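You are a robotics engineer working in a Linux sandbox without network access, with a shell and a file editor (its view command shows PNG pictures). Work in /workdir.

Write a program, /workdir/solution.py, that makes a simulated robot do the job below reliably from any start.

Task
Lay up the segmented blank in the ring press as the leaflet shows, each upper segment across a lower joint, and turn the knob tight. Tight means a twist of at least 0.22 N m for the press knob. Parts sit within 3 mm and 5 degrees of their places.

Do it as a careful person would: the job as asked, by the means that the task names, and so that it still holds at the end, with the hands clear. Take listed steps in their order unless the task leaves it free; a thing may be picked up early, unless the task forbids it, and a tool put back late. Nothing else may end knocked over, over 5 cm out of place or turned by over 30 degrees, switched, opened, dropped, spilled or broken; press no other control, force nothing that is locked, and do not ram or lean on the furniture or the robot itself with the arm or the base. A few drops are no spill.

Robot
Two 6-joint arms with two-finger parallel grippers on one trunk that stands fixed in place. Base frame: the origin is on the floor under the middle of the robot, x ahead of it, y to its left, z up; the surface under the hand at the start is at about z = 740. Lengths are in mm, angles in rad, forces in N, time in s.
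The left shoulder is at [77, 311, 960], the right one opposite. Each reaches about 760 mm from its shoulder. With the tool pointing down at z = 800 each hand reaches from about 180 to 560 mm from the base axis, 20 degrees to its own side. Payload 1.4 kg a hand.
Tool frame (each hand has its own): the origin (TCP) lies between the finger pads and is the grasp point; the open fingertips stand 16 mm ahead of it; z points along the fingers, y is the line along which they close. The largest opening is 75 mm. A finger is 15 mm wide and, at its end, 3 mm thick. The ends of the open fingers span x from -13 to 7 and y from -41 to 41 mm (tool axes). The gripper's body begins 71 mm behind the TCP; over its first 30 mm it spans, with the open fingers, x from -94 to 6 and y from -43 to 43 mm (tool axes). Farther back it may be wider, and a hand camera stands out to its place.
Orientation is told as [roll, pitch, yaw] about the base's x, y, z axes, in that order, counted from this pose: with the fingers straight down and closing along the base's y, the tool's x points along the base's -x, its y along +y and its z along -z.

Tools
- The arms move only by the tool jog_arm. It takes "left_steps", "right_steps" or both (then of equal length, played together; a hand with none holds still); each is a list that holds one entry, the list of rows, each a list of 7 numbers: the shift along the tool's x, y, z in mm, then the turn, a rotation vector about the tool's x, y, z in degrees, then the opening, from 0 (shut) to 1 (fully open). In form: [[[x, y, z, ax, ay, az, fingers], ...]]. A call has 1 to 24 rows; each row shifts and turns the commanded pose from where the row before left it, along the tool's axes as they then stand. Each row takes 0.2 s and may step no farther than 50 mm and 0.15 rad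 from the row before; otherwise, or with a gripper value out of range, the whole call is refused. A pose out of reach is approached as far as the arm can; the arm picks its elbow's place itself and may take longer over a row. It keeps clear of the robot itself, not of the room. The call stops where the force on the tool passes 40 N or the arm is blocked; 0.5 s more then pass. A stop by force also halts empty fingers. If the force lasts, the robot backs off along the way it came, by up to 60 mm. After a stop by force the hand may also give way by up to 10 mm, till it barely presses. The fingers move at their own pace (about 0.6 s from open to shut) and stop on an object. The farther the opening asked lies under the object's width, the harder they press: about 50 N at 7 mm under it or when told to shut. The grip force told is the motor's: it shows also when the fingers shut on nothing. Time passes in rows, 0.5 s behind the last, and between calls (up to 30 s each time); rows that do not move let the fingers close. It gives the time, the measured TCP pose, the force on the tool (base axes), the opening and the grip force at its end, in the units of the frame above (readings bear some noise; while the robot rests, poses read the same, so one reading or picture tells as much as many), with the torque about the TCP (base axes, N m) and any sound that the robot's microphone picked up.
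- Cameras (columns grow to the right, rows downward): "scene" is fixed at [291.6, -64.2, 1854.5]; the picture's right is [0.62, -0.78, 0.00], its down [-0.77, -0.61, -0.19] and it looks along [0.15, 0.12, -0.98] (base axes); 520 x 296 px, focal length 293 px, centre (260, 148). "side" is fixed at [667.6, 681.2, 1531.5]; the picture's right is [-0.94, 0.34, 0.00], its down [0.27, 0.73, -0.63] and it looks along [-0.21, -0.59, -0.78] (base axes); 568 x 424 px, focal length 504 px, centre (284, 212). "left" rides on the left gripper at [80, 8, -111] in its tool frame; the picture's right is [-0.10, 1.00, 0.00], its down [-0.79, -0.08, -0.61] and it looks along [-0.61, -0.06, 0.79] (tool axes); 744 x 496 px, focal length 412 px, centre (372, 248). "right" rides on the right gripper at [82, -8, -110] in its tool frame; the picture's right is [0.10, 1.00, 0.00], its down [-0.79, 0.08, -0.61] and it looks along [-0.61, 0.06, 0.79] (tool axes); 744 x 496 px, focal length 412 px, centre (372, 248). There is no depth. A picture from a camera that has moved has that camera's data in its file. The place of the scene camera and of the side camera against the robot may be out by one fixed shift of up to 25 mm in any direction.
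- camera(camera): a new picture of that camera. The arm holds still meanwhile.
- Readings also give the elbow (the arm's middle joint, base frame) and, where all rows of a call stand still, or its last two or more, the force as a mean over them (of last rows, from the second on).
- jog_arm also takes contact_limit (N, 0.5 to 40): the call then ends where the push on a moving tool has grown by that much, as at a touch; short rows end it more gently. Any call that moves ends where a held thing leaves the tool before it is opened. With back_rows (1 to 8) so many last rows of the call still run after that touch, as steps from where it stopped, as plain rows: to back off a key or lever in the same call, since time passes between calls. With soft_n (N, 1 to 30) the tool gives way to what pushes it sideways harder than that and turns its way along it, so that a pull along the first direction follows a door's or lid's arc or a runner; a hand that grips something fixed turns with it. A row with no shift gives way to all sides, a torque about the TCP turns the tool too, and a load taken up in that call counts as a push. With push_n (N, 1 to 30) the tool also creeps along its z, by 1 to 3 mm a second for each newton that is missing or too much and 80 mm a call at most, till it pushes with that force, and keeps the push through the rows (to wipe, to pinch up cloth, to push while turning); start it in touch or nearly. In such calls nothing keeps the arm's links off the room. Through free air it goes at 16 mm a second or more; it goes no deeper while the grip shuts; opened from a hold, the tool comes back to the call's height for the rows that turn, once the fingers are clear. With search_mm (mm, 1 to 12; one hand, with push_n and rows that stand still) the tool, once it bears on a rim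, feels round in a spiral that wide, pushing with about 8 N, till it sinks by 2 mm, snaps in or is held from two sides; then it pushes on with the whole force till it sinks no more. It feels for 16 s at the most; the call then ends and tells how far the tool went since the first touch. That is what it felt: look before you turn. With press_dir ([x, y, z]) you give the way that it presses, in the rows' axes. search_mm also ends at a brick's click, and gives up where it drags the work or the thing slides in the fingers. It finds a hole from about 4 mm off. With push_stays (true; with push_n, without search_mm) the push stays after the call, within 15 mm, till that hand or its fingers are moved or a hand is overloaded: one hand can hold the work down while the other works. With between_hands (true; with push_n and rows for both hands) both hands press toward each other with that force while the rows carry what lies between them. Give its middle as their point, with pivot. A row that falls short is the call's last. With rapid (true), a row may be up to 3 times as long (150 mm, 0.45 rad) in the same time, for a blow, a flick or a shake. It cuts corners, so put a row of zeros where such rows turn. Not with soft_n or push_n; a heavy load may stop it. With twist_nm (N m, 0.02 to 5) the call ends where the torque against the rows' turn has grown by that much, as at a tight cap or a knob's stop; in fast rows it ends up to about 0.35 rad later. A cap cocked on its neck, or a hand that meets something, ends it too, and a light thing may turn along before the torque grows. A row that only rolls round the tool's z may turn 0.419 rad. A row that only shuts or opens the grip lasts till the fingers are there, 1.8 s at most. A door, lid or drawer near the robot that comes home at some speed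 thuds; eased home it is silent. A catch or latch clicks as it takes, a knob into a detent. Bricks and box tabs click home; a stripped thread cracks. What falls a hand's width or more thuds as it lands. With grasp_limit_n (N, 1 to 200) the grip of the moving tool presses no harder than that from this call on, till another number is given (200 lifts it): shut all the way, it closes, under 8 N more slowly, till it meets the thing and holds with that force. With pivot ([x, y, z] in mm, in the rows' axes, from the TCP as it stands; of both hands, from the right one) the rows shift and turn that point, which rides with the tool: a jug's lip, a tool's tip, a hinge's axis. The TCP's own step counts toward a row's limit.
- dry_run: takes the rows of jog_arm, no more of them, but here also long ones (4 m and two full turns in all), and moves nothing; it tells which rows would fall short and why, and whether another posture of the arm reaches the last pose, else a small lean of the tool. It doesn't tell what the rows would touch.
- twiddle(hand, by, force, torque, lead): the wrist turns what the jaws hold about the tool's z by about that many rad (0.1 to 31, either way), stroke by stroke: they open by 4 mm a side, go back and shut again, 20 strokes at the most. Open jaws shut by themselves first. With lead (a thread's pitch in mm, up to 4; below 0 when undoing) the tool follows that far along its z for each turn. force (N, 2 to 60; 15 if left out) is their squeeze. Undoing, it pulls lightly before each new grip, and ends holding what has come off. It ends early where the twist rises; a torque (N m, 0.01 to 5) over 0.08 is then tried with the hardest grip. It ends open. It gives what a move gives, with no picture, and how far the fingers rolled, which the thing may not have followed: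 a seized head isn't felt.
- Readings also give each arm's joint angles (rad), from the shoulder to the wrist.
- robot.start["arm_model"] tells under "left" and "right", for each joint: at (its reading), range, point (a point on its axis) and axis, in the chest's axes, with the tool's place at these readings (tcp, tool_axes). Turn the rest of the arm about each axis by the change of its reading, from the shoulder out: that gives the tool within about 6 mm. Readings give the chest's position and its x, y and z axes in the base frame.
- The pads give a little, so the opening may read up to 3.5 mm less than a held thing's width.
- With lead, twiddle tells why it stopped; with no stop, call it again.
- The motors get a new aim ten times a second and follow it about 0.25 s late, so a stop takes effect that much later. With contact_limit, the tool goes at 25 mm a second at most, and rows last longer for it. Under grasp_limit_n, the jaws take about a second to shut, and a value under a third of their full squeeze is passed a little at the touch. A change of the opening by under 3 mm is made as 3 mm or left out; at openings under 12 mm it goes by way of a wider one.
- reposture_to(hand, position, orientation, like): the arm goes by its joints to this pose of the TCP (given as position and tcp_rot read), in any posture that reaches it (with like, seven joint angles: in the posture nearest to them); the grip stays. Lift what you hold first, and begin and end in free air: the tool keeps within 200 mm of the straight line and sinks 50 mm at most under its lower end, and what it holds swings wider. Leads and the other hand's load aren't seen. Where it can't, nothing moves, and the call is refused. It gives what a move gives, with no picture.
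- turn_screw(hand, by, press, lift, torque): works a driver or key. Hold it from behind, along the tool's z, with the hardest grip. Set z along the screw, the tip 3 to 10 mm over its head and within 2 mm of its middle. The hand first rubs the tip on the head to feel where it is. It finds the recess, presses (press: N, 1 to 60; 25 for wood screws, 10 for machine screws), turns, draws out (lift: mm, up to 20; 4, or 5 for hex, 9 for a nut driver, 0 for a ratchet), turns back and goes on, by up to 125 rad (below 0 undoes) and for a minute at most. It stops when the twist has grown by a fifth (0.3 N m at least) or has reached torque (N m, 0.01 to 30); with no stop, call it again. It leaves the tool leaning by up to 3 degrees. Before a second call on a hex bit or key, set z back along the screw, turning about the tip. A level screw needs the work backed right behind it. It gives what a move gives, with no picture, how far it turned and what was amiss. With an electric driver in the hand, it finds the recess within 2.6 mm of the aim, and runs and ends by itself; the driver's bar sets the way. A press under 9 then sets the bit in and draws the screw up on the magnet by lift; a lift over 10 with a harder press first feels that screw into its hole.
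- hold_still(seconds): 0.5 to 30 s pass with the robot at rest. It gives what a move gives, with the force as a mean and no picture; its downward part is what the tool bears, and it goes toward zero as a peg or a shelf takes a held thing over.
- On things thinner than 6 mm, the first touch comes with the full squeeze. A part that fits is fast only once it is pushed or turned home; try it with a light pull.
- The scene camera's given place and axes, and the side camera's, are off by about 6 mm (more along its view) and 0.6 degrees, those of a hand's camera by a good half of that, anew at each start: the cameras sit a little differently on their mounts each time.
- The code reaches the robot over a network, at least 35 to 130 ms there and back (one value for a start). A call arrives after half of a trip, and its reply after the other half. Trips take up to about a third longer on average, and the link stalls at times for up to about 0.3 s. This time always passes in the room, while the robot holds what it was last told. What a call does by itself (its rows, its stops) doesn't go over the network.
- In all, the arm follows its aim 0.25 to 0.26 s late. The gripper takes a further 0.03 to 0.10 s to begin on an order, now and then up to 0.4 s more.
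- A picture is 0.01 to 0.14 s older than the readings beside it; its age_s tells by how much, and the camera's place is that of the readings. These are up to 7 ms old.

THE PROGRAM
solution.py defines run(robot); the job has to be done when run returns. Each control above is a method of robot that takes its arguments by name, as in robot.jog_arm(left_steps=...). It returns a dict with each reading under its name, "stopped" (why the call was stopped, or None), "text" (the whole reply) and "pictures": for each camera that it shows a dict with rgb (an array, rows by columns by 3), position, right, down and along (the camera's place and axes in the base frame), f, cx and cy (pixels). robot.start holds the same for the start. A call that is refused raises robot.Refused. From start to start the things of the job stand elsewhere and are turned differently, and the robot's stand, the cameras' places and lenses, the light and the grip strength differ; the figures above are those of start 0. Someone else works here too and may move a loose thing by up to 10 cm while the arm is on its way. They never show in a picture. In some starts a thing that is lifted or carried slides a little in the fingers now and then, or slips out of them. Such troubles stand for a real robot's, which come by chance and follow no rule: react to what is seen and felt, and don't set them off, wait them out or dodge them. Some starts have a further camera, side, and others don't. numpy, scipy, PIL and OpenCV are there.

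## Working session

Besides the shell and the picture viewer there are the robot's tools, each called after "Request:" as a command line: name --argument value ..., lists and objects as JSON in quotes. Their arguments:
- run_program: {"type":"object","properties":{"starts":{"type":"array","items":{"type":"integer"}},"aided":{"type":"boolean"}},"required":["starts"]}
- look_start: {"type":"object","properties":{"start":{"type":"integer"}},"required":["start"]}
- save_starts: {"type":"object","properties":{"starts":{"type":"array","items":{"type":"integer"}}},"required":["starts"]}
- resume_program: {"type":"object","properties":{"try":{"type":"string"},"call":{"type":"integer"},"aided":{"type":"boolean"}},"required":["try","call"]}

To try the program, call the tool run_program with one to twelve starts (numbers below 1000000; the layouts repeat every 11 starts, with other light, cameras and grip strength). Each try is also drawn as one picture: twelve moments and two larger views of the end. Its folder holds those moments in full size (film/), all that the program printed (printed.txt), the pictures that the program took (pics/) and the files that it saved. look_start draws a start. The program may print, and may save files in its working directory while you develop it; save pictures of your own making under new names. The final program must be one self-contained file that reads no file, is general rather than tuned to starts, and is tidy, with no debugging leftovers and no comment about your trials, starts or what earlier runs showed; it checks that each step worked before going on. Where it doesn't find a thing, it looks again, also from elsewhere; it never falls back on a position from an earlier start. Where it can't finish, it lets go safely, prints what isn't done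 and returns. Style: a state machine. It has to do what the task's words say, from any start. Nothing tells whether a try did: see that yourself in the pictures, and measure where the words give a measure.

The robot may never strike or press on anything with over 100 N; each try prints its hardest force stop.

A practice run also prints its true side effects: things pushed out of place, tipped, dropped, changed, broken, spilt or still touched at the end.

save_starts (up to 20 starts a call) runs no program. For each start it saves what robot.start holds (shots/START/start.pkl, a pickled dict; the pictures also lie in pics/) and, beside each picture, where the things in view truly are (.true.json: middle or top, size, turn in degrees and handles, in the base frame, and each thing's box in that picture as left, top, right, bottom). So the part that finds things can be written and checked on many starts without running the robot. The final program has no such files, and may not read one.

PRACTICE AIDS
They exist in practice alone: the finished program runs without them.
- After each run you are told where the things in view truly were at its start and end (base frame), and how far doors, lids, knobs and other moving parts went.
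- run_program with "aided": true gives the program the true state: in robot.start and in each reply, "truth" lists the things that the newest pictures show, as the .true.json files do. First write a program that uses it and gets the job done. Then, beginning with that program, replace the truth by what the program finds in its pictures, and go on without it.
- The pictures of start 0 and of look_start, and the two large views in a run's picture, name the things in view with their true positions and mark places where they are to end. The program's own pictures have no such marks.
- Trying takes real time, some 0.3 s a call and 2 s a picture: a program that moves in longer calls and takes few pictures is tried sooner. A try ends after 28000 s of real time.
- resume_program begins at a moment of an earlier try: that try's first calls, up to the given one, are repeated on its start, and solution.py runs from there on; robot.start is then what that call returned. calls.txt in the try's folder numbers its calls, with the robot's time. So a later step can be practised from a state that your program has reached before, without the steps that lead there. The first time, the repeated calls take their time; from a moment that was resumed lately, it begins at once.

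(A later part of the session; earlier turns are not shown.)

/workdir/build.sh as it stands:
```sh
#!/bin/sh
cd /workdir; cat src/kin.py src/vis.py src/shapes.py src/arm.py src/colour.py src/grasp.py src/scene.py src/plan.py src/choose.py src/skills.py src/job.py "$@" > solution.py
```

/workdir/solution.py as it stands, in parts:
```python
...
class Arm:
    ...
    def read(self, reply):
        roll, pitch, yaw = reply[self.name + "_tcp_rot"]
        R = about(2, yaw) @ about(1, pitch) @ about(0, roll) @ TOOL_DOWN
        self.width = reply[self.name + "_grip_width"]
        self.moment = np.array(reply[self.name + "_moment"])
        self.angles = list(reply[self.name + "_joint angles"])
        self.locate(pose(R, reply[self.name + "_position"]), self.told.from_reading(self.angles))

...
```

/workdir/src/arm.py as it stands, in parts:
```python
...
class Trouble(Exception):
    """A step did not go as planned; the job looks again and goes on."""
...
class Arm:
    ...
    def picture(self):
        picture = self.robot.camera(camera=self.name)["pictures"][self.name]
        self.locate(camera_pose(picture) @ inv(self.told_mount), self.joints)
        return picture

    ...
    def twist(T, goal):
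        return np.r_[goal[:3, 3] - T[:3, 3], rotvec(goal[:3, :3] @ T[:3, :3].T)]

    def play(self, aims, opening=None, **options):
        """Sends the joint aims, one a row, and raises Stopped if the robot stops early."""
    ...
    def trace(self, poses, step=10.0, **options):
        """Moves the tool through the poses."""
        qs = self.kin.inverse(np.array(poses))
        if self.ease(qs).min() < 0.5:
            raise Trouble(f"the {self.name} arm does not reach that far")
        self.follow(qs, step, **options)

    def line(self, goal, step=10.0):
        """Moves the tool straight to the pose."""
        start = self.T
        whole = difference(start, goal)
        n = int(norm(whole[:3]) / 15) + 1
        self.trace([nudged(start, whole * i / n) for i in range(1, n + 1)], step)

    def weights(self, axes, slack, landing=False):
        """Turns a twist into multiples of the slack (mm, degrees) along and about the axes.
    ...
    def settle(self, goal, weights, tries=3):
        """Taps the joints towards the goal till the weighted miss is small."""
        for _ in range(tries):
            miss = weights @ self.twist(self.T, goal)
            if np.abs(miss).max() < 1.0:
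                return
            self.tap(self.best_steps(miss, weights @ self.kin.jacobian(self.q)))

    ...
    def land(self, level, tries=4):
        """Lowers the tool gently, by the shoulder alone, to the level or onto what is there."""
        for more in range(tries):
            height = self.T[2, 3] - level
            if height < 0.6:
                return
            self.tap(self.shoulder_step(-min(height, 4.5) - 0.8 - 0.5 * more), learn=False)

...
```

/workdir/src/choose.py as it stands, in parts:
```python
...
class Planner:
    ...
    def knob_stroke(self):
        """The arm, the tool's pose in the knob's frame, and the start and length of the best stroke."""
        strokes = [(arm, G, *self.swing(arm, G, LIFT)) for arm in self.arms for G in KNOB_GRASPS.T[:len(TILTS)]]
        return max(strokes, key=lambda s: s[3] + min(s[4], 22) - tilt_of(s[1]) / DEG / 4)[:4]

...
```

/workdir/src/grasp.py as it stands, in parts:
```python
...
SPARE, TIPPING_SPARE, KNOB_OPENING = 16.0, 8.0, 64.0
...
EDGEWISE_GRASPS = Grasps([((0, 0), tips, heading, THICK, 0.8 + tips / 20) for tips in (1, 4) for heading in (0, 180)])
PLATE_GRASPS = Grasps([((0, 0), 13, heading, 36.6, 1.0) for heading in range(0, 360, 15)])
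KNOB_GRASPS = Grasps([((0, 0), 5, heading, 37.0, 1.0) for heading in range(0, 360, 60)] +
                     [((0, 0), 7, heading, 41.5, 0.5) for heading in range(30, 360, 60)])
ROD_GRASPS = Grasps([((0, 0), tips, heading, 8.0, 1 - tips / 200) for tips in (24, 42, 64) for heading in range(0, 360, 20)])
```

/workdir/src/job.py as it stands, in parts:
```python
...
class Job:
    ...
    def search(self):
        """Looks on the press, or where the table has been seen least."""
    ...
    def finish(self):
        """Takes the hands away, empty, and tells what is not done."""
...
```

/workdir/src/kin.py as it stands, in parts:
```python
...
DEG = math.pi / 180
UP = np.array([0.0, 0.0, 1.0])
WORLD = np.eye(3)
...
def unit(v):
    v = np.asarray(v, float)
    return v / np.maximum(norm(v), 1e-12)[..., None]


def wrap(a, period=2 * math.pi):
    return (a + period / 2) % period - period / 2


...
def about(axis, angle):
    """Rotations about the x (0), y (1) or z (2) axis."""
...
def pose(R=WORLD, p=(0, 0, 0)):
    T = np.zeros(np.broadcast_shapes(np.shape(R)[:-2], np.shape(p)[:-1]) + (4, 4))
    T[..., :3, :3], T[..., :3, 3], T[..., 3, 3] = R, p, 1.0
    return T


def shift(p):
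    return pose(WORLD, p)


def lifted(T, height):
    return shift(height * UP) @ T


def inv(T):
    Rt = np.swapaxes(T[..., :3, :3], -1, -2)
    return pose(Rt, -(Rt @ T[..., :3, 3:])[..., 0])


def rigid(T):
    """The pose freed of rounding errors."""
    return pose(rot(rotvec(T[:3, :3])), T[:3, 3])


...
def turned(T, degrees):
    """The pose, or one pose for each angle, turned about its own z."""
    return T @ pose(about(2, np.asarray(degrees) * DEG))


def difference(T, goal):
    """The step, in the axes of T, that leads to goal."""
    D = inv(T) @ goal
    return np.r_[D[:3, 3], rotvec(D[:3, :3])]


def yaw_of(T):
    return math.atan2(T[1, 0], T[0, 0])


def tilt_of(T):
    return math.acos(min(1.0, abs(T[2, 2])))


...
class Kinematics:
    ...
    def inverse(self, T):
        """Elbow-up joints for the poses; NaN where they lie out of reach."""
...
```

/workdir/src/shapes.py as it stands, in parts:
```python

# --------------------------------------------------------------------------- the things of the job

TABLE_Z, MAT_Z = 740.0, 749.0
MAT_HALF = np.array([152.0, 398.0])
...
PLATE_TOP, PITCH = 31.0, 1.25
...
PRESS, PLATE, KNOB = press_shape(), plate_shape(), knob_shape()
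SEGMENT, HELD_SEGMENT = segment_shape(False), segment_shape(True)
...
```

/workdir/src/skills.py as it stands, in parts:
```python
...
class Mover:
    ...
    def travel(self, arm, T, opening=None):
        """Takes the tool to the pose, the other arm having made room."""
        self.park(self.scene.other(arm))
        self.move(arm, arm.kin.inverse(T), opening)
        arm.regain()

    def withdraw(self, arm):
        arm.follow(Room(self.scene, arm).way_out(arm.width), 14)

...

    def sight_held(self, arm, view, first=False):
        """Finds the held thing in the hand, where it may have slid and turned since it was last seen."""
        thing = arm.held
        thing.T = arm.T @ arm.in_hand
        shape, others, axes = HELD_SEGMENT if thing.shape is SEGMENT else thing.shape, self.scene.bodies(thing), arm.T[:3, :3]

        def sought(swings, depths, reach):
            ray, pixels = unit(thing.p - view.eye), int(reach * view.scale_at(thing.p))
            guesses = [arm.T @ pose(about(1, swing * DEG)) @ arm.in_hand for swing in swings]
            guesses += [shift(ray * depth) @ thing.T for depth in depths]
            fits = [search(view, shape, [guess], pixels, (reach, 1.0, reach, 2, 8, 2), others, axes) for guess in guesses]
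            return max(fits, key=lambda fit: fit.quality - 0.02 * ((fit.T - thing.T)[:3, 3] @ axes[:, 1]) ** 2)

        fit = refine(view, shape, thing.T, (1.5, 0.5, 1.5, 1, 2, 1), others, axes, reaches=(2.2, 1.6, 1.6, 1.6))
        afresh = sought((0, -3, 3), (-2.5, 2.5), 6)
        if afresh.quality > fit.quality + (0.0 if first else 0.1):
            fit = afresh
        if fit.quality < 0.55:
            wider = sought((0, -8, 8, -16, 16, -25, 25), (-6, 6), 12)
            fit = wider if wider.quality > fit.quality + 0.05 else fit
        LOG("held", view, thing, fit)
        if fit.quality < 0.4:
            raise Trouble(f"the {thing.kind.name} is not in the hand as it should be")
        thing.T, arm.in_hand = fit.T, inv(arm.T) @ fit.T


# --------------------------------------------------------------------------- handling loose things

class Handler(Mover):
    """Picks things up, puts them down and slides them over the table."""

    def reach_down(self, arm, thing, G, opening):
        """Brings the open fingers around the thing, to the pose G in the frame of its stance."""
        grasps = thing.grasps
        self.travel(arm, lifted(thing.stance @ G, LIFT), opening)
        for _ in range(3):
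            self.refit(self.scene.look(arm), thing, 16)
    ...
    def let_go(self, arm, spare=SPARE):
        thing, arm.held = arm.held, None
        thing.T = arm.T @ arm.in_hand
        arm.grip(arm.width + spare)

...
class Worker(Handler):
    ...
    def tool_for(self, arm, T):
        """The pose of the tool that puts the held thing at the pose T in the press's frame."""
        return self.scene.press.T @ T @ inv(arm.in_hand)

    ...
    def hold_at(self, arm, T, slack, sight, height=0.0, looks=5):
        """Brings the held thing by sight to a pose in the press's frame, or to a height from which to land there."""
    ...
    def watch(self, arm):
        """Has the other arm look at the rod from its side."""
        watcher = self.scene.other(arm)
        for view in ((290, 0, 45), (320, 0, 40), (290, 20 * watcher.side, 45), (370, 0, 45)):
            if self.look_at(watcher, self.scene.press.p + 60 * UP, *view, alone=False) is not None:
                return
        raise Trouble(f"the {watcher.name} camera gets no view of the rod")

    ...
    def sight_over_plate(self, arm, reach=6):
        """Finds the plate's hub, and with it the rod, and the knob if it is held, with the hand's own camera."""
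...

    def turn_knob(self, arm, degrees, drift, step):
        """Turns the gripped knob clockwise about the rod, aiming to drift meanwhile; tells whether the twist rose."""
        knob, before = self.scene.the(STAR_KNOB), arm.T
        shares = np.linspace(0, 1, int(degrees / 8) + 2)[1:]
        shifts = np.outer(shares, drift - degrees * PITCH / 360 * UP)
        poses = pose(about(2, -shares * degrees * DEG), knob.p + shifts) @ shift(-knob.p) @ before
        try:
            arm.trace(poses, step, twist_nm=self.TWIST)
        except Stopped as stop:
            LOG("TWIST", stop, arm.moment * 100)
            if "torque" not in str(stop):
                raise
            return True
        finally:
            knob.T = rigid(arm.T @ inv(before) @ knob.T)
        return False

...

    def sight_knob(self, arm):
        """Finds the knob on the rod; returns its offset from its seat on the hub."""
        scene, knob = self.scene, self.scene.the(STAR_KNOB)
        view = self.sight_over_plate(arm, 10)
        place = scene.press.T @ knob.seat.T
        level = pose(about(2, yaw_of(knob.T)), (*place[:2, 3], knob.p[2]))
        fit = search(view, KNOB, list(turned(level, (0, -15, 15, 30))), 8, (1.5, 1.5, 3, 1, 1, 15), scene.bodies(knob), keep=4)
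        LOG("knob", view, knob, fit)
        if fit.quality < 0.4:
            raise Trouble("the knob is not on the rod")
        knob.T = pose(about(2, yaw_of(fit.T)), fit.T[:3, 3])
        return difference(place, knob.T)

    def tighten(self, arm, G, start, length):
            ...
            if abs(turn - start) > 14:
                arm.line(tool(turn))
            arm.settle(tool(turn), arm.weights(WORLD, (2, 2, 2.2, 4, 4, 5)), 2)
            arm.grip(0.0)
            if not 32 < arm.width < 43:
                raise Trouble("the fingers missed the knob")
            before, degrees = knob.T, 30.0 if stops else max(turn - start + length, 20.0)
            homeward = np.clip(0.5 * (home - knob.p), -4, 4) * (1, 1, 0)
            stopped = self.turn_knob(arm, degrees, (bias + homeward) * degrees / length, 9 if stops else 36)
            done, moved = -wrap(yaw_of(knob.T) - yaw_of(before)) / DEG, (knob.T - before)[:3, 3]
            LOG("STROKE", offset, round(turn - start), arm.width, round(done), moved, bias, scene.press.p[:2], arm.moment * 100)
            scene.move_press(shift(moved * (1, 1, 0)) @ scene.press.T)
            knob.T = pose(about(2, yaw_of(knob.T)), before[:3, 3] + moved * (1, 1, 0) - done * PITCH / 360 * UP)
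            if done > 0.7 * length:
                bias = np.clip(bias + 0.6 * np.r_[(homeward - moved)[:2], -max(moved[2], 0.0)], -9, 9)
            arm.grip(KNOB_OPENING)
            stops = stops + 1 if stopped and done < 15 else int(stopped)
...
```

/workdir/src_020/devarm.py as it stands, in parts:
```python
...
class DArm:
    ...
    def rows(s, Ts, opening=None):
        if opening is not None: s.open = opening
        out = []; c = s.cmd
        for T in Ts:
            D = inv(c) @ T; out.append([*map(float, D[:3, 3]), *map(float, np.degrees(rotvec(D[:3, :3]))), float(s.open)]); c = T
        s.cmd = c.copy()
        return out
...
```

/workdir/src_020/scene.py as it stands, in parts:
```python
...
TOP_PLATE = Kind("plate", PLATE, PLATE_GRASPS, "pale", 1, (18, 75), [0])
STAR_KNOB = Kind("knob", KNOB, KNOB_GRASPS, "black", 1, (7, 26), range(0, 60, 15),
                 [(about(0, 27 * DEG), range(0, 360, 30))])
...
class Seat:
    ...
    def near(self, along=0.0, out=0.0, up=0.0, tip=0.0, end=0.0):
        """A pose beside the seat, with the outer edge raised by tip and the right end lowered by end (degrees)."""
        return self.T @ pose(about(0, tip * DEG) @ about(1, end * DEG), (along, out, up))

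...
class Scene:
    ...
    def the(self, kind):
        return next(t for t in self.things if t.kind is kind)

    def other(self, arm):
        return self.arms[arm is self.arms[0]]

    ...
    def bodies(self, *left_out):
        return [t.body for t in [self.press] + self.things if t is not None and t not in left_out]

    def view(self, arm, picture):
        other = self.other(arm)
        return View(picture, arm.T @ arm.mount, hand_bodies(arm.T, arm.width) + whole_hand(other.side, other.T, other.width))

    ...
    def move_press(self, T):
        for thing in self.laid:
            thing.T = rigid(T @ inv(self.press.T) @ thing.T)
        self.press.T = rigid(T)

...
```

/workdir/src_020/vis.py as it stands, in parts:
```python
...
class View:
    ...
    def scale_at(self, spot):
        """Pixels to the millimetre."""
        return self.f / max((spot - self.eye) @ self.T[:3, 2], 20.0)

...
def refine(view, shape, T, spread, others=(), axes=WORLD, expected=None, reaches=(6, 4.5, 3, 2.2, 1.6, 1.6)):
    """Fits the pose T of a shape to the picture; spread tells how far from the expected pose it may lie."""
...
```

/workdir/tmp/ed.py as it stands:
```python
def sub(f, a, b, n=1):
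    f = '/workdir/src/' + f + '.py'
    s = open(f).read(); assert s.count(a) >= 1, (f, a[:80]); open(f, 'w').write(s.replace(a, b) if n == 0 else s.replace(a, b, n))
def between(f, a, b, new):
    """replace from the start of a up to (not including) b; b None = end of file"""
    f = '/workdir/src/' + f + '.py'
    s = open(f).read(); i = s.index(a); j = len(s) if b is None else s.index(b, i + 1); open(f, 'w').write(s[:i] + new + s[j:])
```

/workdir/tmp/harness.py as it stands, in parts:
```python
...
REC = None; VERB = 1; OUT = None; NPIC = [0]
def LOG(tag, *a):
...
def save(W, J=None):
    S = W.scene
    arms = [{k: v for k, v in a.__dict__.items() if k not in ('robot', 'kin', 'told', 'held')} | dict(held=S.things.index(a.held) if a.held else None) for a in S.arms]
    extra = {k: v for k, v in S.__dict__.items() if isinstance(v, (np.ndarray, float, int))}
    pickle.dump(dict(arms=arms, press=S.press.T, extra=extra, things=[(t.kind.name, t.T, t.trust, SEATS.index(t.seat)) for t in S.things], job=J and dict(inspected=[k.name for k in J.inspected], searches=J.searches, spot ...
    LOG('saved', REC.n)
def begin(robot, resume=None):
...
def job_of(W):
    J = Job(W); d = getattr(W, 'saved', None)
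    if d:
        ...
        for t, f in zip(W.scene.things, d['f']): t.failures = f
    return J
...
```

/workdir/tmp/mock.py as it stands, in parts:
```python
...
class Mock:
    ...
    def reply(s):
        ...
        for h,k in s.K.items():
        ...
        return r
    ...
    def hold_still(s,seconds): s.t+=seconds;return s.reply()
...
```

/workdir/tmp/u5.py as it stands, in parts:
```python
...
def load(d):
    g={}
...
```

```bash
cd /workdir && cp -r src src_021 && cd tmp && cat > p22.py <<'EOF'
from ed import *
sub('grasp', '((0, 0), 13, heading, 36.6, 1.0)', '((0, 0), 15, heading, 35.6, 1.0)')
sub('grasp', '((0, 0), 5, heading, 37.0, 1.0)', '((0, 0), 7.3, heading, 36.5, 1.0)')
sub('grasp', '((0, 0), 7, heading, 41.5, 0.5)', '((0, 0), 9.3, heading, 42.0, 0.5)')
between('skills', '    def sight_held(self, arm, view, first=False):', '\n\n# ------', '''    def sight_held(self, arm, view, first=False):
        """Finds the held thing in the hand, where it may have slid and turned since it was last seen."""
        thing = arm.held
        thing.T = arm.T @ arm.in_hand
        fit = self.fit_sunk(view, thing) if thing.shape is KNOB else self.fit_held(arm, view, first)
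        LOG("held", view, thing, fit)
        if fit.quality < 0.4:
            raise Trouble(f"the {thing.kind.name} is not in the hand as it should be")
        thing.T, arm.in_hand = fit.T, inv(arm.T) @ fit.T

    def fit_sunk(self, view, thing):
        """The best fit of a held thing whose distance the picture does not show: it is taken to slide only downwards."""
        fits = [refine(view, thing.shape, lifted(thing.T, -sunk), (0.1, 0.1, 4, 0.3, 0.3, 0.5), self.scene.bodies(thing),
                       reaches=(3, 2.2, 1.6, 1.6)) for sunk in (0, -2, 2, 4, 6, 8)]
        return max(fits, key=lambda fit: fit.quality - 0.008 * abs(fit.T[2, 3] - thing.p[2]))

    def fit_held(self, arm, view, first):
        thing = arm.held
        shape, others, axes = HELD_SEGMENT if thing.shape is SEGMENT else thing.shape, self.scene.bodies(thing), arm.T[:3, :3]

        def sought(swings, depths, reach):
            ray, pixels = unit(thing.p - view.eye), int(reach * view.scale_at(thing.p))
            guesses = [arm.T @ pose(about(1, swing * DEG)) @ arm.in_hand for swing in swings]
            guesses += [shift(ray * depth) @ thing.T for depth in depths]
            fits = [search(view, shape, [guess], pixels, (reach, 1.0, reach, 2, 8, 2), others, axes) for guess in guesses]
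            return max(fits, key=lambda fit: fit.quality - 0.02 * ((fit.T - thing.T)[:3, 3] @ axes[:, 1]) ** 2)

        fit = refine(view, shape, thing.T, (1.5, 0.5, 1.5, 1, 2, 1), others, axes, reaches=(2.2, 1.6, 1.6, 1.6))
        afresh = sought((0, -3, 3), (-2.5, 2.5), 6)
        if afresh.quality > fit.quality + (0.0 if first else 0.1):
            fit = afresh
        if fit.quality < 0.55:
            wider = sought((0, -8, 8, -16, 16, -25, 25), (-6, 6), 12)
            fit = wider if wider.quality > fit.quality + 0.05 else fit
        return fit
''')
between('skills', '    def turn_knob(self', '    def sight_knob', '''    def turn_knob(self, arm, degrees, drift, step, **options):
        """Turns the gripped knob clockwise about the rod, aiming to drift meanwhile; tells whether the twist rose."""
        knob, before = self.scene.the(STAR_KNOB), arm.T
        shares = np.linspace(0, 1, int(degrees / 8) + 2)[1:]
        shifts = np.outer(shares, drift - degrees * PITCH / 360 * UP)
        poses = pose(about(2, -shares * degrees * DEG), knob.p + shifts) @ shift(-knob.p) @ before
        try:
            arm.trace(poses, step, **options)
        except Stopped as stop:
            LOG("TWIST", stop, arm.moment * 100)
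            if "torque" not in str(stop):
                raise
            return True
        finally:
            knob.T = rigid(arm.T @ inv(before) @ knob.T)
        return False

    def start_knob(self, arm, seat, start, length):
        """Sets the held knob on the rod's end and gives it a first turn, which a light pull has to prove."""
        scene, knob = self.scene, arm.held
        on_end = turned(seat.near(up=seat.travel), start)
        self.travel(arm, self.tool_for(arm, lifted(on_end, 22)))
        self.sight_over_plate(arm, 12)
        ahead = unit((inv(scene.press.T) @ arm.T @ arm.mount)[:3, 2] * (1, 1, 0))
        for aside in (0, 2.2, -2.2, 0, 4, -4):
            T = shift(aside * ahead) @ on_end
            arm.line(self.tool_for(arm, lifted(T, 8)), 8)
            self.hold_at(arm, T, (0.8, 0.8, 1.8, 1.5, 1.5, 8), self.sight_over_plate, 4.5)
            arm.land(self.tool_for(arm, T)[2, 3] - 1.5, 3)
            LOG("KNOB", difference(scene.press.T @ on_end, arm.T @ arm.in_hand))
            self.turn_knob(arm, min(length, 60), -4 * UP, 25)
            low = arm.T
            LOG("KNOB", difference(scene.press.T @ on_end, arm.T @ arm.in_hand))
            arm.line(lifted(low, 8), 3)
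            LOG("KNOB rise", (arm.T - low)[:3, 3])
            if (arm.T - low)[2, 3] < 2.8:
                self.let_go(arm)
                knob.seat = seat
                return self.withdraw(arm)
            arm.line(lifted(arm.T, 5))
        raise Trouble("the knob does not take the thread")

''')
sub('skills', '9 if stops else 36)', '9 if stops else 36, twist_nm=self.TWIST)')
EOF
python3 p22.py && cat > e15.py <<'EOF'


run14 = run
def run(robot):
    if robot.start['time'] < 1: return run14(robot)
    W = begin(robot, '/workdir/runs/021_start28/state678.pkl'); J = job_of(W); S = W.scene
    knob, plate = S.the(STAR_KNOB), S.the(TOP_PLATE)
    knob.T = lifted(knob.T, -2.3); plate.T = lifted(plate.T, -2)
    state = J.choose
    while state != J.tighten: LOG('state', state.__name__); state = state()
    arm, G, start, length = J.planner.knob_stroke(); other = S.other(arm)
    LOG("STROKES", arm.name, round(tilt_of(G) / DEG), start, length)
    def tool(turn, up=0.0): return pose(about(2, yaw_of(S.press.T) + turn * DEG), knob.p + up * UP) @ G
    W.travel(arm, tool(start, 25), KNOB_OPENING); W.sight_knob(arm); arm.line(tool(start))
    W.watch(arm); shots = []
    def snap(tag):
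        p = other.picture(); shots.append(dict(tag=tag, n=REC.n, t=REC.t, pic={k: p[k] for k in ('f', 'cx', 'cy')}, cam=other.T @ other.mount, T=arm.T, side=arm.side, width=arm.width,
                                               oT=other.T, ow=other.width, press=S.press.T, f=REC.reply.get(arm.name + '_wrist_force'), m=arm.moment))
        pickle.dump(shots, open('shots.pkl', 'wb'))
    save(W, J); snap('begin')
    for _ in range(2): REC.hold_still(seconds=30); snap('still')
    def aim(side=0.0):
        offset = W.sight_knob(arm); turn = start - (start + 12 - offset[5] / DEG) % 60 + 12
        if abs(turn - start) > 14: arm.line(tool(turn))
        arm.settle(tool(turn) @ shift((0, side, 0)), arm.weights(WORLD, (2, 2, 2.2, 4, 4, 5) if not side else (1.2, 1.2, 2.2, 4, 4, 5)), 2)
        return offset, turn
    def close(limit): arm.play([arm.q] * 3, 0.0, grasp_limit_n=limit)
    for limit in (6, 200):
        for k in range(4):
            aim(2.5 if k % 2 else -2.5); close(limit); snap(f'closed {limit}'); LOG('W', limit, arm.width, REC.reply[arm.name + '_finger_force']); arm.grip(KNOB_OPENING); snap(f'opened {limit}')
    home, bias = knob.p, -2.0 * UP
    for n in range(30):
        limit, step = [(6, 36), (200, 36), (6, 18), (12, 36)][min(n // 4, 3)]
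        offset, turn = aim(); close(limit); w = arm.width
        if n < 12: snap(f'stroke {limit} {step} closed')
        before, degrees = knob.T, max(turn - start + length, 20.0)
        homeward = np.clip(0.5 * (home - knob.p), -4, 4) * (1, 1, 0)
        options = dict(twist_nm=0.3) if offset[2] < 1.8 else {}
        stopped = W.turn_knob(arm, degrees, (bias + homeward) * degrees / length, step, **options)
        done, moved = -wrap(yaw_of(knob.T) - yaw_of(before)) / DEG, (knob.T - before)[:3, 3]
        LOG("STROKE", limit, step, offset, round(turn - start), w, round(done), moved, bias, S.press.p[:2], arm.moment * 100)
        if n < 12 or stopped: snap(f'stroke {limit} {step} turned')
        S.move_press(shift(moved * (1, 1, 0)) @ S.press.T)
        knob.T = pose(about(2, yaw_of(knob.T)), before[:3, 3] + moved * (1, 1, 0) - done * PITCH / 360 * UP)
        if done > 0.7 * length: bias = np.clip(bias + 0.6 * np.r_[(homeward - moved)[:2], -max(moved[2], 0.0)], -9, 9)
        arm.grip(KNOB_OPENING); snap(f'stroke {limit} {step} opened')
        arm.trace([tool(t) for t in np.linspace(turn - done, start, 12)[1:]], 48)
        if stopped and offset[2] < 0.9: break
    for grip in (0, 12, 200):
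        offset, turn = aim()
        if grip: close(grip)
        before = arm.T; rows = []
        for a in np.arange(1.5, 14, 1.5):
            q = arm.kin.inverse(pose(about(2, -a * DEG), knob.p - UP) @ shift(-knob.p) @ before)
            q1 = arm.kin.inverse(pose(about(2, -(a + 1.5) * DEG), knob.p - UP) @ shift(-knob.p) @ before)
            arm.play([q + np.sign(q1 - q) * arm.LEAD])
            f = REC.reply.get(arm.name + '_wrist_force', [0, 0, 0])
            rows.append('%.1f:%d/%d' % (-arm.twist(before, arm.T)[5] / DEG, arm.moment[2] * 100, f[2]))
            if 'crack' in REC.reply['text'] or 'click' in REC.reply['text']: LOG('SOUND', a, REC.reply['text'][-150:])
        LOG('PROBE', grip, offset, *rows); snap(f'probe {grip}')
        arm.grip(KNOB_OPENING); arm.line(tool(start))
    LOG('PROBE end', W.sight_knob(arm)); J.finish()
EOF
cd .. && ./build.sh tmp/harness.py tmp/e14.py tmp/e15.py && cat tmp/lm.py | head -90
```

```text
# logic mock: ideal robot, perception stubbed, offline scene
import sys;sys.path.insert(0,'/workdir/tmp')
import mock,runpy,os,pickle,time,numpy as np
def go(n,tail):
    os.makedirs(f'/tmp/mock/start{n}',exist_ok=True);os.chdir(f'/tmp/mock/start{n}');open('log.txt','w')
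    g={};exec(compile(open('/workdir/solution.py').read(),'solution.py','exec'),g);m=mock.Mock(n)
    Fit=g['Fit'];g['search']=lambda v,s,gs,*a,**k:Fit(gs[0],.9,1.);g['refine']=lambda v,s,T,*a,**k:Fit(T,.9,1.);g['find_mount']=lambda a,p:Fit(a.mount)
    L0=g['LOG'];g['LOG']=lambda t,*a:None if a and isinstance(a[0],g['View']) else L0(t,*a)
    g['save']=lambda *a:None;g['LIMIT'][0]=3000
    def cal(W):
        S=W.scene;off,P=pickle.load(open(f'/workdir/tmp/off{n}.pkl','rb'));S.press=g['Thing'](g['RING_PRESS'],P);S.given=S.home=P;K={k.name:k for k in g['PARTS']}
        S.things=[g['Thing'](K[k],T,t) for k,T,t in pickle.load(open(f'/workdir/tmp/scene{n}.pkl','rb'))];return True
    g['Mover'].calibrate=cal;g['Scene'].take_stock=lambda s,v,thorough=False:None
    lo=g['Mover'].look_over
    def look_over(W,spot,forget=0,vary=0):
        lo(W,spot,0,vary)
        for t in W.scene.loose:
            if np.linalg.norm((t.p-spot)[:2])<30 and 0.5<abs(t.T[2,2])<.95:
                R=t.T[:3,:3]@g['about'](1,np.pi*(t.T[2,2]<0));t.T=g['pose'](g['about'](2,g['yaw_of'](R)),(*t.p[:2],760))
    g['Mover'].look_over=look_over
    grip=g['Arm'].grip;want=[0]
    def gr(a,o):
        grip(a,o)
        if o==0 and want[0]: a.fake=want[0];want[0]=0
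        elif o>0: a.fake=None
        if getattr(a,'fake',None): a.width=a.fake
    rd=g['Arm'].read
    def read(a,r):
        rd(a,r)
        if getattr(a,'fake',None): a.width=a.fake
    g['Arm'].grip=gr;g['Arm'].read=read
    down=g['Handler'].reach_down
    def rdn(W,arm,thing,G,opening): down(W,arm,thing,G,opening);want[0]=8 if thing is W.scene.press else opening-17
    g['Handler'].reach_down=rdn
    fl=g['Worker'].fit_laid;g['Worker'].fit_laid=lambda W,v,t:(Fit(W.scene.press.T@t.seat.T,.9,1),np.zeros(6),True)
    tk=g['Worker'].turn_knob;cnt=[0]
    def turn(W,arm,deg,drift,step):
        cnt[0]+=1;stop=cnt[0]>19;tk(W,arm,5 if stop else deg,drift,step);want[0]=36;return stop
    g['Worker'].turn_knob=turn
    ss=g['Worker'].sight_over_plate
    def sop(W,arm,reach=6):
        v=ss(W,arm,reach)
        if arm.held is not None and cnt[0]: arm.held.T=W.scene.press.T@g['LEAFLET'][-1][0].near(up=8)
        return v
    g['Worker'].sight_over_plate=sop
    t0=time.time();g['run'](m);print('mock',n,'t %.0f calls %d pics %d cpu %.0f'%(m.t,m.calls,m.pics,time.time()-t0))
for n in sys.argv[1:]: go(int(n),None)
```

```bash
cd /workdir && cat tmp/mock.py | cut -c1-220
```

```text
import sys,pickle,runpy,os,numpy as np,math
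sys.path.insert(0,'/workdir/src')
from kin import *
class Mock:
    class Refused(Exception): pass
    def __init__(s,n):
        s.start=pickle.load(open(f'/workdir/shots/{n}/start.pkl','rb'));s.t=0;s.calls=0;s.pics=0
        s.K={'left':Kinematics(1),'right':Kinematics(-1)};s.T={};s.w={};s.q={};s.M={}
        for h in s.K:
            e=s.start[h+'_tcp_rot'];s.T[h]=pose(about(2,e[2])@about(1,e[1])@about(0,e[0])@TOOL_DOWN,s.start[h+'_position']);s.w[h]=75
            p=s.start['pictures'][h];s.M[h]=inv(s.T[h])@pose(np.c_[p['right'],p['down'],p['along']],p['position'])
    def reply(s):
        r=dict(stopped=None,text='',time=s.t,pictures={});s.calls+=1
        for h,k in s.K.items():
            q=k.inverse(s.T[h]);e=Rotation.from_matrix(s.T[h][:3,:3]@TOOL_DOWN).as_euler('xyz')
            r.update({h+'_position':list(s.T[h][:3,3]),h+'_tcp_rot':list(e),h+'_wrist_force':[0,0,0],h+'_moment':[0,0,0],h+'_grip_width':s.w[h],h+'_finger_force':0,
              h+'_joint angles':[-k.side*q[0],q[1],0,q[2],q[3],k.side*q[4]+math.pi/2,-k.side*q[5]]})
        return r
    def jog_arm(s,left_steps=None,right_steps=None,rapid=False,**kw):
        for h,st in (('left',left_steps),('right',right_steps)):
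            if st is None: continue
            assert 1<=len(st[0])<=24;n=len(st[0]);f=3 if rapid else 1
            for row in st[0]:
                assert np.linalg.norm(row[:3])<=50*f and np.radians(np.linalg.norm(row[3:6]))<=.15*f and 0<=row[6]<=1,row
                s.T[h]=s.T[h]@pose(rot(np.radians(row[3:6])),row[:3]);s.w[h]=row[6]*75
                q=s.K[h].inverse(s.T[h])
                if s.K[h].ease(q)<0: print('MOCK: out of range',h,s.T[h][:3,3],q)
        s.t+=.2*n+.6
        return s.reply()
    def reposture_to(s,hand,position,orientation,like=None):
        e=orientation;s.T[hand]=pose(about(2,e[2])@about(1,e[1])@about(0,e[0])@TOOL_DOWN,position);return s.reply()
    def hold_still(s,seconds): s.t+=seconds;return s.reply()
    def camera(s,camera):
        s.pics+=1;p=dict(s.start['pictures'][camera])
        if camera in s.M: C=s.T[camera]@s.M[camera];p.update(position=C[:3,3],right=C[:3,0],down=C[:3,1],along=C[:3,2])
        return dict(stopped=None,text='',pictures={camera:p})
if __name__=='__main__':
    os.makedirs('/tmp/mock',exist_ok=True);os.chdir('/tmp/mock')
    for n in sys.argv[1:]:
        m=Mock(int(n));runpy.run_path('/workdir/solution.py')['run'](m);print('mock',n,'t',m.t,'calls',m.calls,'pics',m.pics)
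```

```bash
cd /workdir && cat > tmp/lm15.py <<'EOF'
import sys;sys.path.insert(0,'/workdir/tmp')
import mock,os,pickle,numpy as np
os.makedirs('/tmp/mock/x',exist_ok=True);os.chdir('/tmp/mock/x');open('log.txt','w')
g={};exec(compile(open('/workdir/solution.py').read(),'solution.py','exec'),g);m=mock.Mock(6)
Fit=g['Fit'];g['search']=lambda v,s,gs,*a,**k:Fit(gs[0],.9,1.);g['refine']=lambda v,s,T,*a,**k:Fit(T,.9,1.);g['find_mount']=lambda a,p:Fit(a.mount)
L0=g['LOG'];g['LOG']=lambda t,*a:None if a and isinstance(a[0],g['View']) else L0(t,*a)
grip=g['Arm'].grip
def gr(a,o):
    grip(a,o)
    if o==0: a.width=35.5
g['Arm'].grip=gr
line=g['Arm'].line
g['Arm'].line=lambda a,T,step=10.: None if step==3 else line(a,T,step)
if sys.argv[1]=='15':
    D=pickle.load(open('/workdir/runs/021_start28/state678.pkl','rb'));m.start=D['start'];m.start=dict(m.start,time=5)
    for h,d in zip(('left','right'),D['arms']): m.T[h]=d['command'];m.M[h]=d['told_mount']
else:
    def cal(W):
        n=6;S=W.scene;off,P=pickle.load(open(f'/workdir/tmp/off{n}.pkl','rb'));S.press=g['Thing'](g['RING_PRESS'],P);S.given=S.home=P;K={k.name:k for k in g['PARTS']}
        S.things=[g['Thing'](K[k],T,t) for k,T,t in pickle.load(open(f'/workdir/tmp/scene{n}.pkl','rb'))];return True
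    g['Mover'].calibrate=cal;g['Scene'].take_stock=lambda s,v,thorough=False:None
g['run'](m);print(m.calls,m.pics,m.t)
EOF
python3 tmp/lm15.py 15 2>&1 | tail -8; cut -c1-150 /tmp/mock/x/log.txt | sed -n '1,14p;$p'; python3 tmp/lm15.py 14 2>&1 | tail -5; cut -c1-150 /tmp/mock/x/log.txt | sed -n '1,4p;$p'
```

```text
Not done: the work took too many steps. Not laid: nothing. The knob is not known to be tight.
237 125 598.7999999999988
[678 5s] state choose
[678 5s] saved 678
[678 5s] state pick
[678 5s] pick kno [682. 324. 747.] left 9 18
[684 12s] at grasp [ 0.1  0.4 -1.1  0.9  1.  -0.4]
[685 14s] width 35.50
[687 16s] state start_knob
[692 22s] hold [-0.  0.  8.  0.  0.  0.] [0.7, -1.7, -1.9, -0.6, -0.2, -0.0]
[694 23s] hold [ 0.2 -0.8  4.6 -0.9 -0.   1.5] [0.1, -0.2, -0.0, 0.3, -0.1, -0.2]
[696 25s] KNOB [-0.4  0.9 -2.8 -0.1  0.3  1.5]
[697 30s] KNOB [  1.4   0.6  -7.    0.3   0.2 -58.5]
[697 30s] KNOB rise [0. 0. 0.]
[699 33s] state choose
[699 33s] saved 699
[1036 587s] PROBE end [  0.1  -0.  -12.2   0.1  -0.2 -30. ]
189 113 279.79999999999933
[20 31s] NEW padauk segment [ 532. -154.  758.] right 15 20
[25 39s] at grasp [ 0.   0.1 -0.1  0.1 -0.1 -0.1]
[30 43s] TRIAL plain -4.64 0.00 0 1.20 [-0.  -4.6  0.1  0.   0.   0. ] 
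[35 46s] TRIAL light 4.45 27.00 0 1.20 [-0.   4.5  0.   0.   0.   0. ] 
[301 278s] TRIAL loose -4.50 29.50 0 1.20 [0.  4.5 0.  0.  0.  0. ] 
```

Request:
run_program --starts '[31,30,26,27,33,34]'

```text
start 31: the program ran to its end; ended at 453 s after 362 calls; force stops 0; side effects: blank segment1 is still touched; picture: runs/022_start31/film.png
truly, at the start (base frame, mm): ring press middle [570.0, 0.0, 796.0], turned -90.0 degrees; walnut segment middle [424.0, 23.0, 760.0], turned 30.0 degrees; walnut segment middle [424.0, 101.0, 760.0], turned 113.0 degrees; walnut segment middle [391.0, 375.0, 755.0], turned -131.0 degrees; walnut segment middle [416.0, 270.0, 760.0], turned -69.0 degrees; walnut segment middle [358.0, -58.0, 751.0], turned 113.0 degrees; walnut segment middle [500.0, -140.0, 760.0], turned 123.0 degrees; walnut segment middle [298.0, -251.0, 751.0], turned 106.0 degrees; walnut segment middle [437.0, -253.0, 760.0], turned 170.0 degrees; maple segment middle [667.0, 165.0, 760.0], turned 177.0 degrees; maple segment middle [714.0, 70.0, 760.0], turned 79.0 degrees; maple segment middle [604.0, 395.0, 760.0], turned -32.0 degrees; maple segment middle [530.0, 370.0, 760.0], turned -129.0 degrees; padauk segment middle [693.0, -179.0, 760.0], turned 40.0 degrees; padauk segment middle [608.0, -126.0, 760.0], turned 18.0 degrees; padauk segment middle [525.0, -240.0, 760.0], turned -90.0 degrees
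truly, at the end (base frame, mm): ring press middle [570.0, 0.0, 796.0], turned -90.0 degrees; walnut segment middle [294.0, 478.0, 751.0], turned 2.0 degrees; walnut segment middle [290.0, 467.0, 935.0], turned -145.0 degrees; walnut segment middle [391.0, 375.0, 755.0], turned -130.0 degrees; walnut segment middle [404.0, 267.0, 757.0], turned -71.0 degrees; walnut segment middle [353.0, -52.0, 751.0], turned 118.0 degrees; walnut segment middle [289.0, -472.0, 751.0], turned 141.0 degrees; walnut segment middle [298.0, -251.0, 751.0], turned 106.0 degrees; walnut segment middle [437.0, -253.0, 760.0], turned 170.0 degrees; maple segment middle [667.0, 165.0, 760.0], turned 177.0 degrees; maple segment middle [714.0, 70.0, 760.0], turned 79.0 degrees; maple segment middle [604.0, 395.0, 760.0], turned -32.0 degrees; maple segment middle [530.0, 370.0, 760.0], turned -129.0 degrees; padauk segment middle [693.0, -179.0, 760.0], turned 40.0 degrees; padauk segment middle [608.0, -126.0, 760.0], turned 18.0 degrees; padauk segment middle [523.0, -241.0, 760.0], turned -90.0 degrees

start 30: the program ran to its end; ended at 470 s after 370 calls; force stops 0; side effects: blank segment0 is still touched; blank segment4 is still touched; picture: runs/022_start30/film.png
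truly, at the start (base frame, mm): ring press middle [570.0, -50.0, 796.0], turned -90.0 degrees; walnut segment middle [434.0, -9.0, 760.0], turned -101.0 degrees; walnut segment middle [339.0, 91.0, 751.0], turned 126.0 degrees; walnut segment middle [348.0, 303.0, 751.0], turned 25.0 degrees; walnut segment middle [459.0, 374.0, 754.0], turned -4.0 degrees; walnut segment middle [525.0, -205.0, 760.0], turned -90.0 degrees; walnut segment middle [393.0, -122.0, 751.0], turned 110.0 degrees; walnut segment middle [294.0, -342.0, 751.0], turned 107.0 degrees; walnut segment middle [464.0, -441.0, 760.0], turned 102.0 degrees; maple segment middle [698.0, 91.0, 760.0], turned -76.0 degrees; maple segment middle [578.0, 111.0, 760.0], turned 39.0 degrees; maple segment middle [557.0, 204.0, 760.0], turned -18.0 degrees; maple segment middle [621.0, 323.0, 760.0], turned 140.0 degrees; padauk segment middle [740.0, -106.0, 754.0], turned -91.0 degrees; padauk segment middle [689.0, -217.0, 760.0], turned 80.0 degrees; padauk segment middle [525.0, -290.0, 760.0], turned -90.0 degrees
truly, at the end (base frame, mm): ring press middle [570.0, -50.0, 796.0], turned -90.0 degrees; walnut segment middle [291.0, 464.0, 935.0], turned 35.0 degrees; walnut segment middle [293.0, 465.0, 751.0], turned -144.0 degrees; walnut segment middle [351.0, 295.0, 751.0], turned 22.0 degrees; walnut segment middle [459.0, 374.0, 754.0], turned -4.0 degrees; walnut segment middle [523.0, -205.0, 789.0], turned -83.0 degrees; walnut segment middle [391.0, -115.0, 751.0], turned 102.0 degrees; walnut segment middle [301.0, -342.0, 751.0], turned 105.0 degrees; walnut segment middle [347.0, -464.0, 751.0], turned 51.0 degrees; maple segment middle [698.0, 91.0, 760.0], turned -76.0 degrees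; maple segment middle [578.0, 111.0, 760.0], turned 39.0 degrees; maple segment middle [552.0, 208.0, 760.0], turned -19.0 degrees; maple segment middle [621.0, 323.0, 760.0], turned 140.0 degrees; padauk segment middle [740.0, -106.0, 754.0], turned -91.0 degrees; padauk segment middle [689.0, -217.0, 760.0], turned 80.0 degrees; padauk segment middle [513.0, -287.0, 760.0], turned -98.0 degrees

start 26: the program ran to its end; ended at 463 s after 383 calls; force stops 0; side effects: blank segment15 is still touched; picture: runs/022_start26/film.png
truly, at the start (base frame, mm): ring press middle [567.0, 110.0, 796.0], turned -90.0 degrees; walnut segment middle [453.0, 208.0, 760.0], turned -90.0 degrees; walnut segment middle [418.0, 133.0, 760.0], turned -96.0 degrees; walnut segment middle [455.0, 474.0, 760.0], turned -168.0 degrees; walnut segment middle [403.0, 371.0, 756.0], turned 92.0 degrees; walnut segment middle [418.0, 30.0, 760.0], turned 177.0 degrees; walnut segment middle [289.0, 78.0, 751.0], turned 56.0 degrees; walnut segment middle [487.0, -138.0, 760.0], turned -85.0 degrees; walnut segment middle [496.0, -285.0, 760.0], turned -171.0 degrees; maple segment middle [699.0, 129.0, 760.0], turned 73.0 degrees; maple segment middle [579.0, 284.0, 760.0], turned -141.0 degrees; maple segment middle [555.0, 367.0, 760.0], turned 148.0 degrees; maple segment middle [565.0, 436.0, 760.0], turned 124.0 degrees; padauk segment middle [661.0, -46.0, 760.0], turned -90.0 degrees; padauk segment middle [703.0, -9.0, 760.0], turned -91.0 degrees; padauk segment middle [532.0, -31.0, 760.0], turned -156.0 degrees
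truly, at the end (base frame, mm): ring press middle [567.0, 110.0, 796.0], turned -90.0 degrees; walnut segment middle [458.0, 208.0, 760.0], turned -92.0 degrees; walnut segment middle [293.0, 472.0, 751.0], turned 34.0 degrees; walnut segment middle [453.0, 477.0, 760.0], turned -168.0 degrees; walnut segment middle [403.0, 371.0, 756.0], turned 91.0 degrees; walnut segment middle [419.0, 28.0, 760.0], turned 177.0 degrees; walnut segment middle [289.0, 78.0, 751.0], turned 56.0 degrees; walnut segment middle [501.0, -136.0, 760.0], turned -83.0 degrees; walnut segment middle [496.0, -285.0, 760.0], turned -171.0 degrees; maple segment middle [699.0, 129.0, 760.0], turned 73.0 degrees; maple segment middle [576.0, 287.0, 760.0], turned -139.0 degrees; maple segment middle [558.0, 371.0, 760.0], turned 146.0 degrees; maple segment middle [565.0, 436.0, 760.0], turned 124.0 degrees; padauk segment middle [661.0, -46.0, 760.0], turned -90.0 degrees; padauk segment middle [703.0, -9.0, 760.0], turned -91.0 degrees; padauk segment middle [532.0, -31.0, 760.0], turned -156.0 degrees

start 27: the program ran to its end; ended at 446 s after 364 calls; force stops 0; side effects: blank segment5 is still touched; blank segment15 is still touched; picture: runs/022_start27/film.png
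truly, at the start (base frame, mm): ring press middle [570.0, -50.0, 796.0], turned -90.0 degrees; walnut segment middle [510.0, 86.0, 760.0], turned -76.0 degrees; walnut segment middle [300.0, -7.0, 751.0], turned 5.0 degrees; walnut segment middle [482.0, 358.0, 758.0], turned -122.0 degrees; walnut segment middle [312.0, 232.0, 751.0], turned -9.0 degrees; walnut segment middle [360.0, -97.0, 751.0], turned -65.0 degrees; walnut segment middle [284.0, -115.0, 751.0], turned -78.0 degrees; walnut segment middle [445.0, -434.0, 760.0], turned 11.0 degrees; walnut segment middle [302.0, -426.0, 751.0], turned 102.0 degrees; maple segment middle [660.0, -195.0, 760.0], turned -157.0 degrees; maple segment middle [627.0, 168.0, 760.0], turned 9.0 degrees; maple segment middle [536.0, 207.0, 760.0], turned -122.0 degrees; maple segment middle [544.0, 285.0, 760.0], turned -151.0 degrees; padauk segment middle [693.0, 24.0, 760.0], turned -100.0 degrees; padauk segment middle [707.0, -121.0, 760.0], turned -180.0 degrees; padauk segment middle [531.0, -301.0, 760.0], turned 21.0 degrees
truly, at the end (base frame, mm): ring press middle [570.0, -50.0, 796.0], turned -90.0 degrees; walnut segment middle [576.0, 109.0, 760.0], turned -70.0 degrees; walnut segment middle [300.0, -7.0, 751.0], turned 5.0 degrees; walnut segment middle [482.0, 358.0, 757.0], turned -121.0 degrees; walnut segment middle [312.0, 232.0, 751.0], turned -9.0 degrees; walnut segment middle [297.0, 467.0, 751.0], turned 35.0 degrees; walnut segment middle [294.0, 467.0, 937.0], turned 35.0 degrees; walnut segment middle [445.0, -429.0, 760.0], turned 9.0 degrees; walnut segment middle [302.0, -426.0, 751.0], turned 102.0 degrees; maple segment middle [660.0, -195.0, 760.0], turned -157.0 degrees;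 maple segment middle [627.0, 168.0, 760.0], turned 9.0 degrees; maple segment middle [536.0, 207.0, 760.0], turned -108.0 degrees; maple segment middle [544.0, 286.0, 760.0], turned -146.0 degrees; padauk segment middle [693.0, 24.0, 760.0], turned -100.0 degrees; padauk segment middle [707.0, -121.0, 760.0], turned -180.0 degrees; padauk segment middle [531.0, -301.0, 760.0], turned 21.0 degrees

start 33: the program ran to its end; ended at 514 s after 389 calls; force stops 0; side effects: none; picture: runs/022_start33/film.png
truly, at the start (base frame, mm): ring press middle [570.0, 0.0, 796.0], turned -90.0 degrees; walnut segment middle [418.0, -29.0, 760.0], turned -120.0 degrees; walnut segment middle [384.0, 94.0, 754.0], turned 68.0 degrees; walnut segment middle [387.0, 320.0, 755.0], turned -19.0 degrees; walnut segment middle [430.0, 248.0, 760.0], turned 124.0 degrees; walnut segment middle [525.0, -155.0, 760.0], turned -90.0 degrees; walnut segment middle [403.0, -148.0, 756.0], turned -67.0 degrees; walnut segment middle [361.0, -276.0, 751.0], turned -70.0 degrees; walnut segment middle [298.0, -349.0, 751.0], turned 155.0 degrees; maple segment middle [716.0, 44.0, 760.0], turned -98.0 degrees; maple segment middle [695.0, 149.0, 760.0], turned -34.0 degrees; maple segment middle [525.0, 395.0, 760.0], turned -92.0 degrees; maple segment middle [631.0, 367.0, 760.0], turned 140.0 degrees; padauk segment middle [569.0, 141.0, 760.0], turned -138.0 degrees; padauk segment middle [706.0, -80.0, 760.0], turned 172.0 degrees; padauk segment middle [525.0, -240.0, 760.0], turned -90.0 degrees
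truly, at the end (base frame, mm): ring press middle [570.0, 0.0, 796.0], turned -90.0 degrees; walnut segment middle [429.0, -37.0, 760.0], turned -123.0 degrees; walnut segment middle [384.0, 94.0, 754.0], turned 68.0 degrees; walnut segment middle [386.0, 320.0, 754.0], turned -19.0 degrees; walnut segment middle [432.0, 249.0, 760.0], turned 124.0 degrees; walnut segment middle [530.0, -157.0, 760.0], turned -92.0 degrees; walnut segment middle [402.0, -148.0, 756.0], turned -68.0 degrees; walnut segment middle [296.0, -465.0, 751.0], turned -36.0 degrees; walnut segment middle [298.0, -349.0, 751.0], turned 155.0 degrees; maple segment middle [716.0, 44.0, 760.0], turned -98.0 degrees; maple segment middle [695.0, 149.0, 760.0], turned -34.0 degrees; maple segment middle [525.0, 395.0, 760.0], turned -92.0 degrees; maple segment middle [631.0, 367.0, 760.0], turned 140.0 degrees; padauk segment middle [569.0, 141.0, 760.0], turned -137.0 degrees; padauk segment middle [706.0, -80.0, 760.0], turned 172.0 degrees; padauk segment middle [528.0, -239.0, 760.0], turned -110.0 degrees

start 34: the program ran to its end; ended at 468 s after 369 calls; force stops 0; side effects: blank segment15 on the floor; blank segment0 is still touched; blank segment14 is still touched; picture: runs/022_start34/film.png
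truly, at the start (base frame, mm): ring press middle [570.0, -40.0, 796.0], turned -89.0 degrees; walnut segment middle [455.0, 92.0, 760.0], turned -78.0 degrees; walnut segment middle [346.0, -60.0, 751.0], turned 62.0 degrees; walnut segment middle [345.0, 334.0, 751.0], turned 164.0 degrees; walnut segment middle [446.0, 357.0, 760.0], turned -75.0 degrees; walnut segment middle [363.0, -195.0, 751.0], turned 63.0 degrees; walnut segment middle [427.0, 14.0, 760.0], turned -18.0 degrees; walnut segment middle [466.0, -446.0, 759.0], turned -134.0 degrees; walnut segment middle [441.0, -307.0, 760.0], turned 132.0 degrees; maple segment middle [700.0, 68.0, 760.0], turned 175.0 degrees; maple segment middle [586.0, 164.0, 760.0], turned -131.0 degrees; maple segment middle [541.0, 320.0, 760.0], turned 79.0 degrees; maple segment middle [703.0, 237.0, 760.0], turned -80.0 degrees; padauk segment middle [702.0, -13.0, 760.0], turned -71.0 degrees; padauk segment middle [574.0, -185.0, 760.0], turned -1.0 degrees; padauk segment middle [530.0, -280.0, 760.0], turned -89.0 degrees
truly, at the end (base frame, mm): ring press middle [570.0, -40.0, 796.0], turned -89.0 degrees; walnut segment middle [286.0, 467.0, 937.0], turned 35.0 degrees; walnut segment middle [342.0, -57.0, 751.0], turned 60.0 degrees; walnut segment middle [350.0, 340.0, 751.0], turned 163.0 degrees; walnut segment middle [297.0, 442.0, 760.0], turned -4.0 degrees; walnut segment middle [363.0, -195.0, 751.0], turned 63.0 degrees; walnut segment middle [426.0, 20.0, 760.0], turned -16.0 degrees; walnut segment middle [466.0, -447.0, 759.0], turned -135.0 degrees; walnut segment middle [441.0, -307.0, 760.0], turned 132.0 degrees; maple segment middle [700.0, 68.0, 760.0], turned 175.0 degrees; maple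 segment middle [586.0, 164.0, 760.0], turned -131.0 degrees; maple segment middle [536.0, 320.0, 760.0], turned 81.0 degrees; maple segment middle [703.0, 237.0, 760.0], turned -80.0 degrees; padauk segment middle [702.0, -13.0, 760.0], turned -71.0 degrees; padauk segment middle [312.0, -438.0, 751.0], turned -81.0 degrees; padauk segment middle [527.0, -280.0, 787.0], turned -88.0 degrees
```

Request:
resume_program --try "021_start28" --call 678

```text
start 28: the program ran to its end; ended at 1557 s after 280 calls; force stops 0; side effects: none; picture: runs/023_start28/film.png
truly, at the start (base frame, mm): ring press middle [570.0, 50.0, 796.0], turned -90.0 degrees; walnut segment middle [432.0, -53.0, 760.0], turned 119.0 degrees; walnut segment middle [455.0, 205.0, 760.0], turned -90.0 degrees; walnut segment middle [369.0, 340.0, 751.0], turned 147.0 degrees; walnut segment middle [403.0, 448.0, 757.0], turned 128.0 degrees; walnut segment middle [428.0, 130.0, 760.0], turned -31.0 degrees; walnut segment middle [357.0, 35.0, 751.0], turned -109.0 degrees; walnut segment middle [434.0, -214.0, 760.0], turned 118.0 degrees; walnut segment middle [493.0, -369.0, 755.0], turned 21.0 degrees; maple segment middle [714.0, 235.0, 760.0], turned -118.0 degrees; maple segment middle [620.0, 257.0, 760.0], turned 149.0 degrees; maple segment middle [544.0, 280.0, 760.0], turned -27.0 degrees; maple segment middle [579.0, 347.0, 760.0], turned -97.0 degrees; padauk segment middle [671.0, -130.0, 760.0], turned 88.0 degrees; padauk segment middle [706.0, 47.0, 760.0], turned 164.0 degrees; padauk segment middle [527.0, -153.0, 760.0], turned -101.0 degrees
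truly, at the end (base frame, mm): ring press middle [505.0, 65.0, 796.0], turned -102.0 degrees; walnut segment middle [462.0, 36.0, 772.0], turned 123.0 degrees; walnut segment middle [549.0, 93.0, 772.0], turned -57.0 degrees; walnut segment middle [478.0, 108.0, 772.0], turned 33.0 degrees; walnut segment middle [517.0, 116.0, 772.0], turned -12.0 degrees; walnut segment middle [557.0, 55.0, 772.0], turned -102.0 degrees; walnut segment middle [535.0, 22.0, 772.0], turned -146.0 degrees; walnut segment middle [496.0, 14.0, 772.0], turned 168.0 degrees; maple segment middle [567.0, 71.0, 794.0], turned -83.0 degrees; maple segment middle [451.0, 47.0, 794.0], turned 102.0 degrees; maple segment middle [497.0, 116.0, 794.0], turned 10.0 degrees; maple segment middle [516.0, 14.0, 794.0], turned -169.0 degrees; padauk segment middle [542.0, 108.0, 794.0], turned -36.0 degrees; padauk segment middle [460.0, 93.0, 794.0], turned 55.0 degrees; padauk segment middle [551.0, 34.0, 794.0], turned -128.0 degrees; padauk segment middle [476.0, 17.0, 794.0], turned 147.0 degrees
Not done: the work took too many steps. Not laid: nothing. The knob is not known to be tight.
```

```bash
cd /workdir && ls -d runs/02[2-9]* && for d in runs/02[2-9]*; do stat -c '%w %y' $d/log.txt | cut -c12-19,48-55; done
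```

```text
runs/022_start26
runs/022_start27
runs/022_start30
runs/022_start31
runs/022_start33
runs/022_start34
runs/023_start28
12:15:0012:25:49
12:14:5912:25:30
12:15:3912:26:57
12:14:5912:25:55
12:15:1612:26:24
12:15:4012:27:46
12:53:2013:14:16
```

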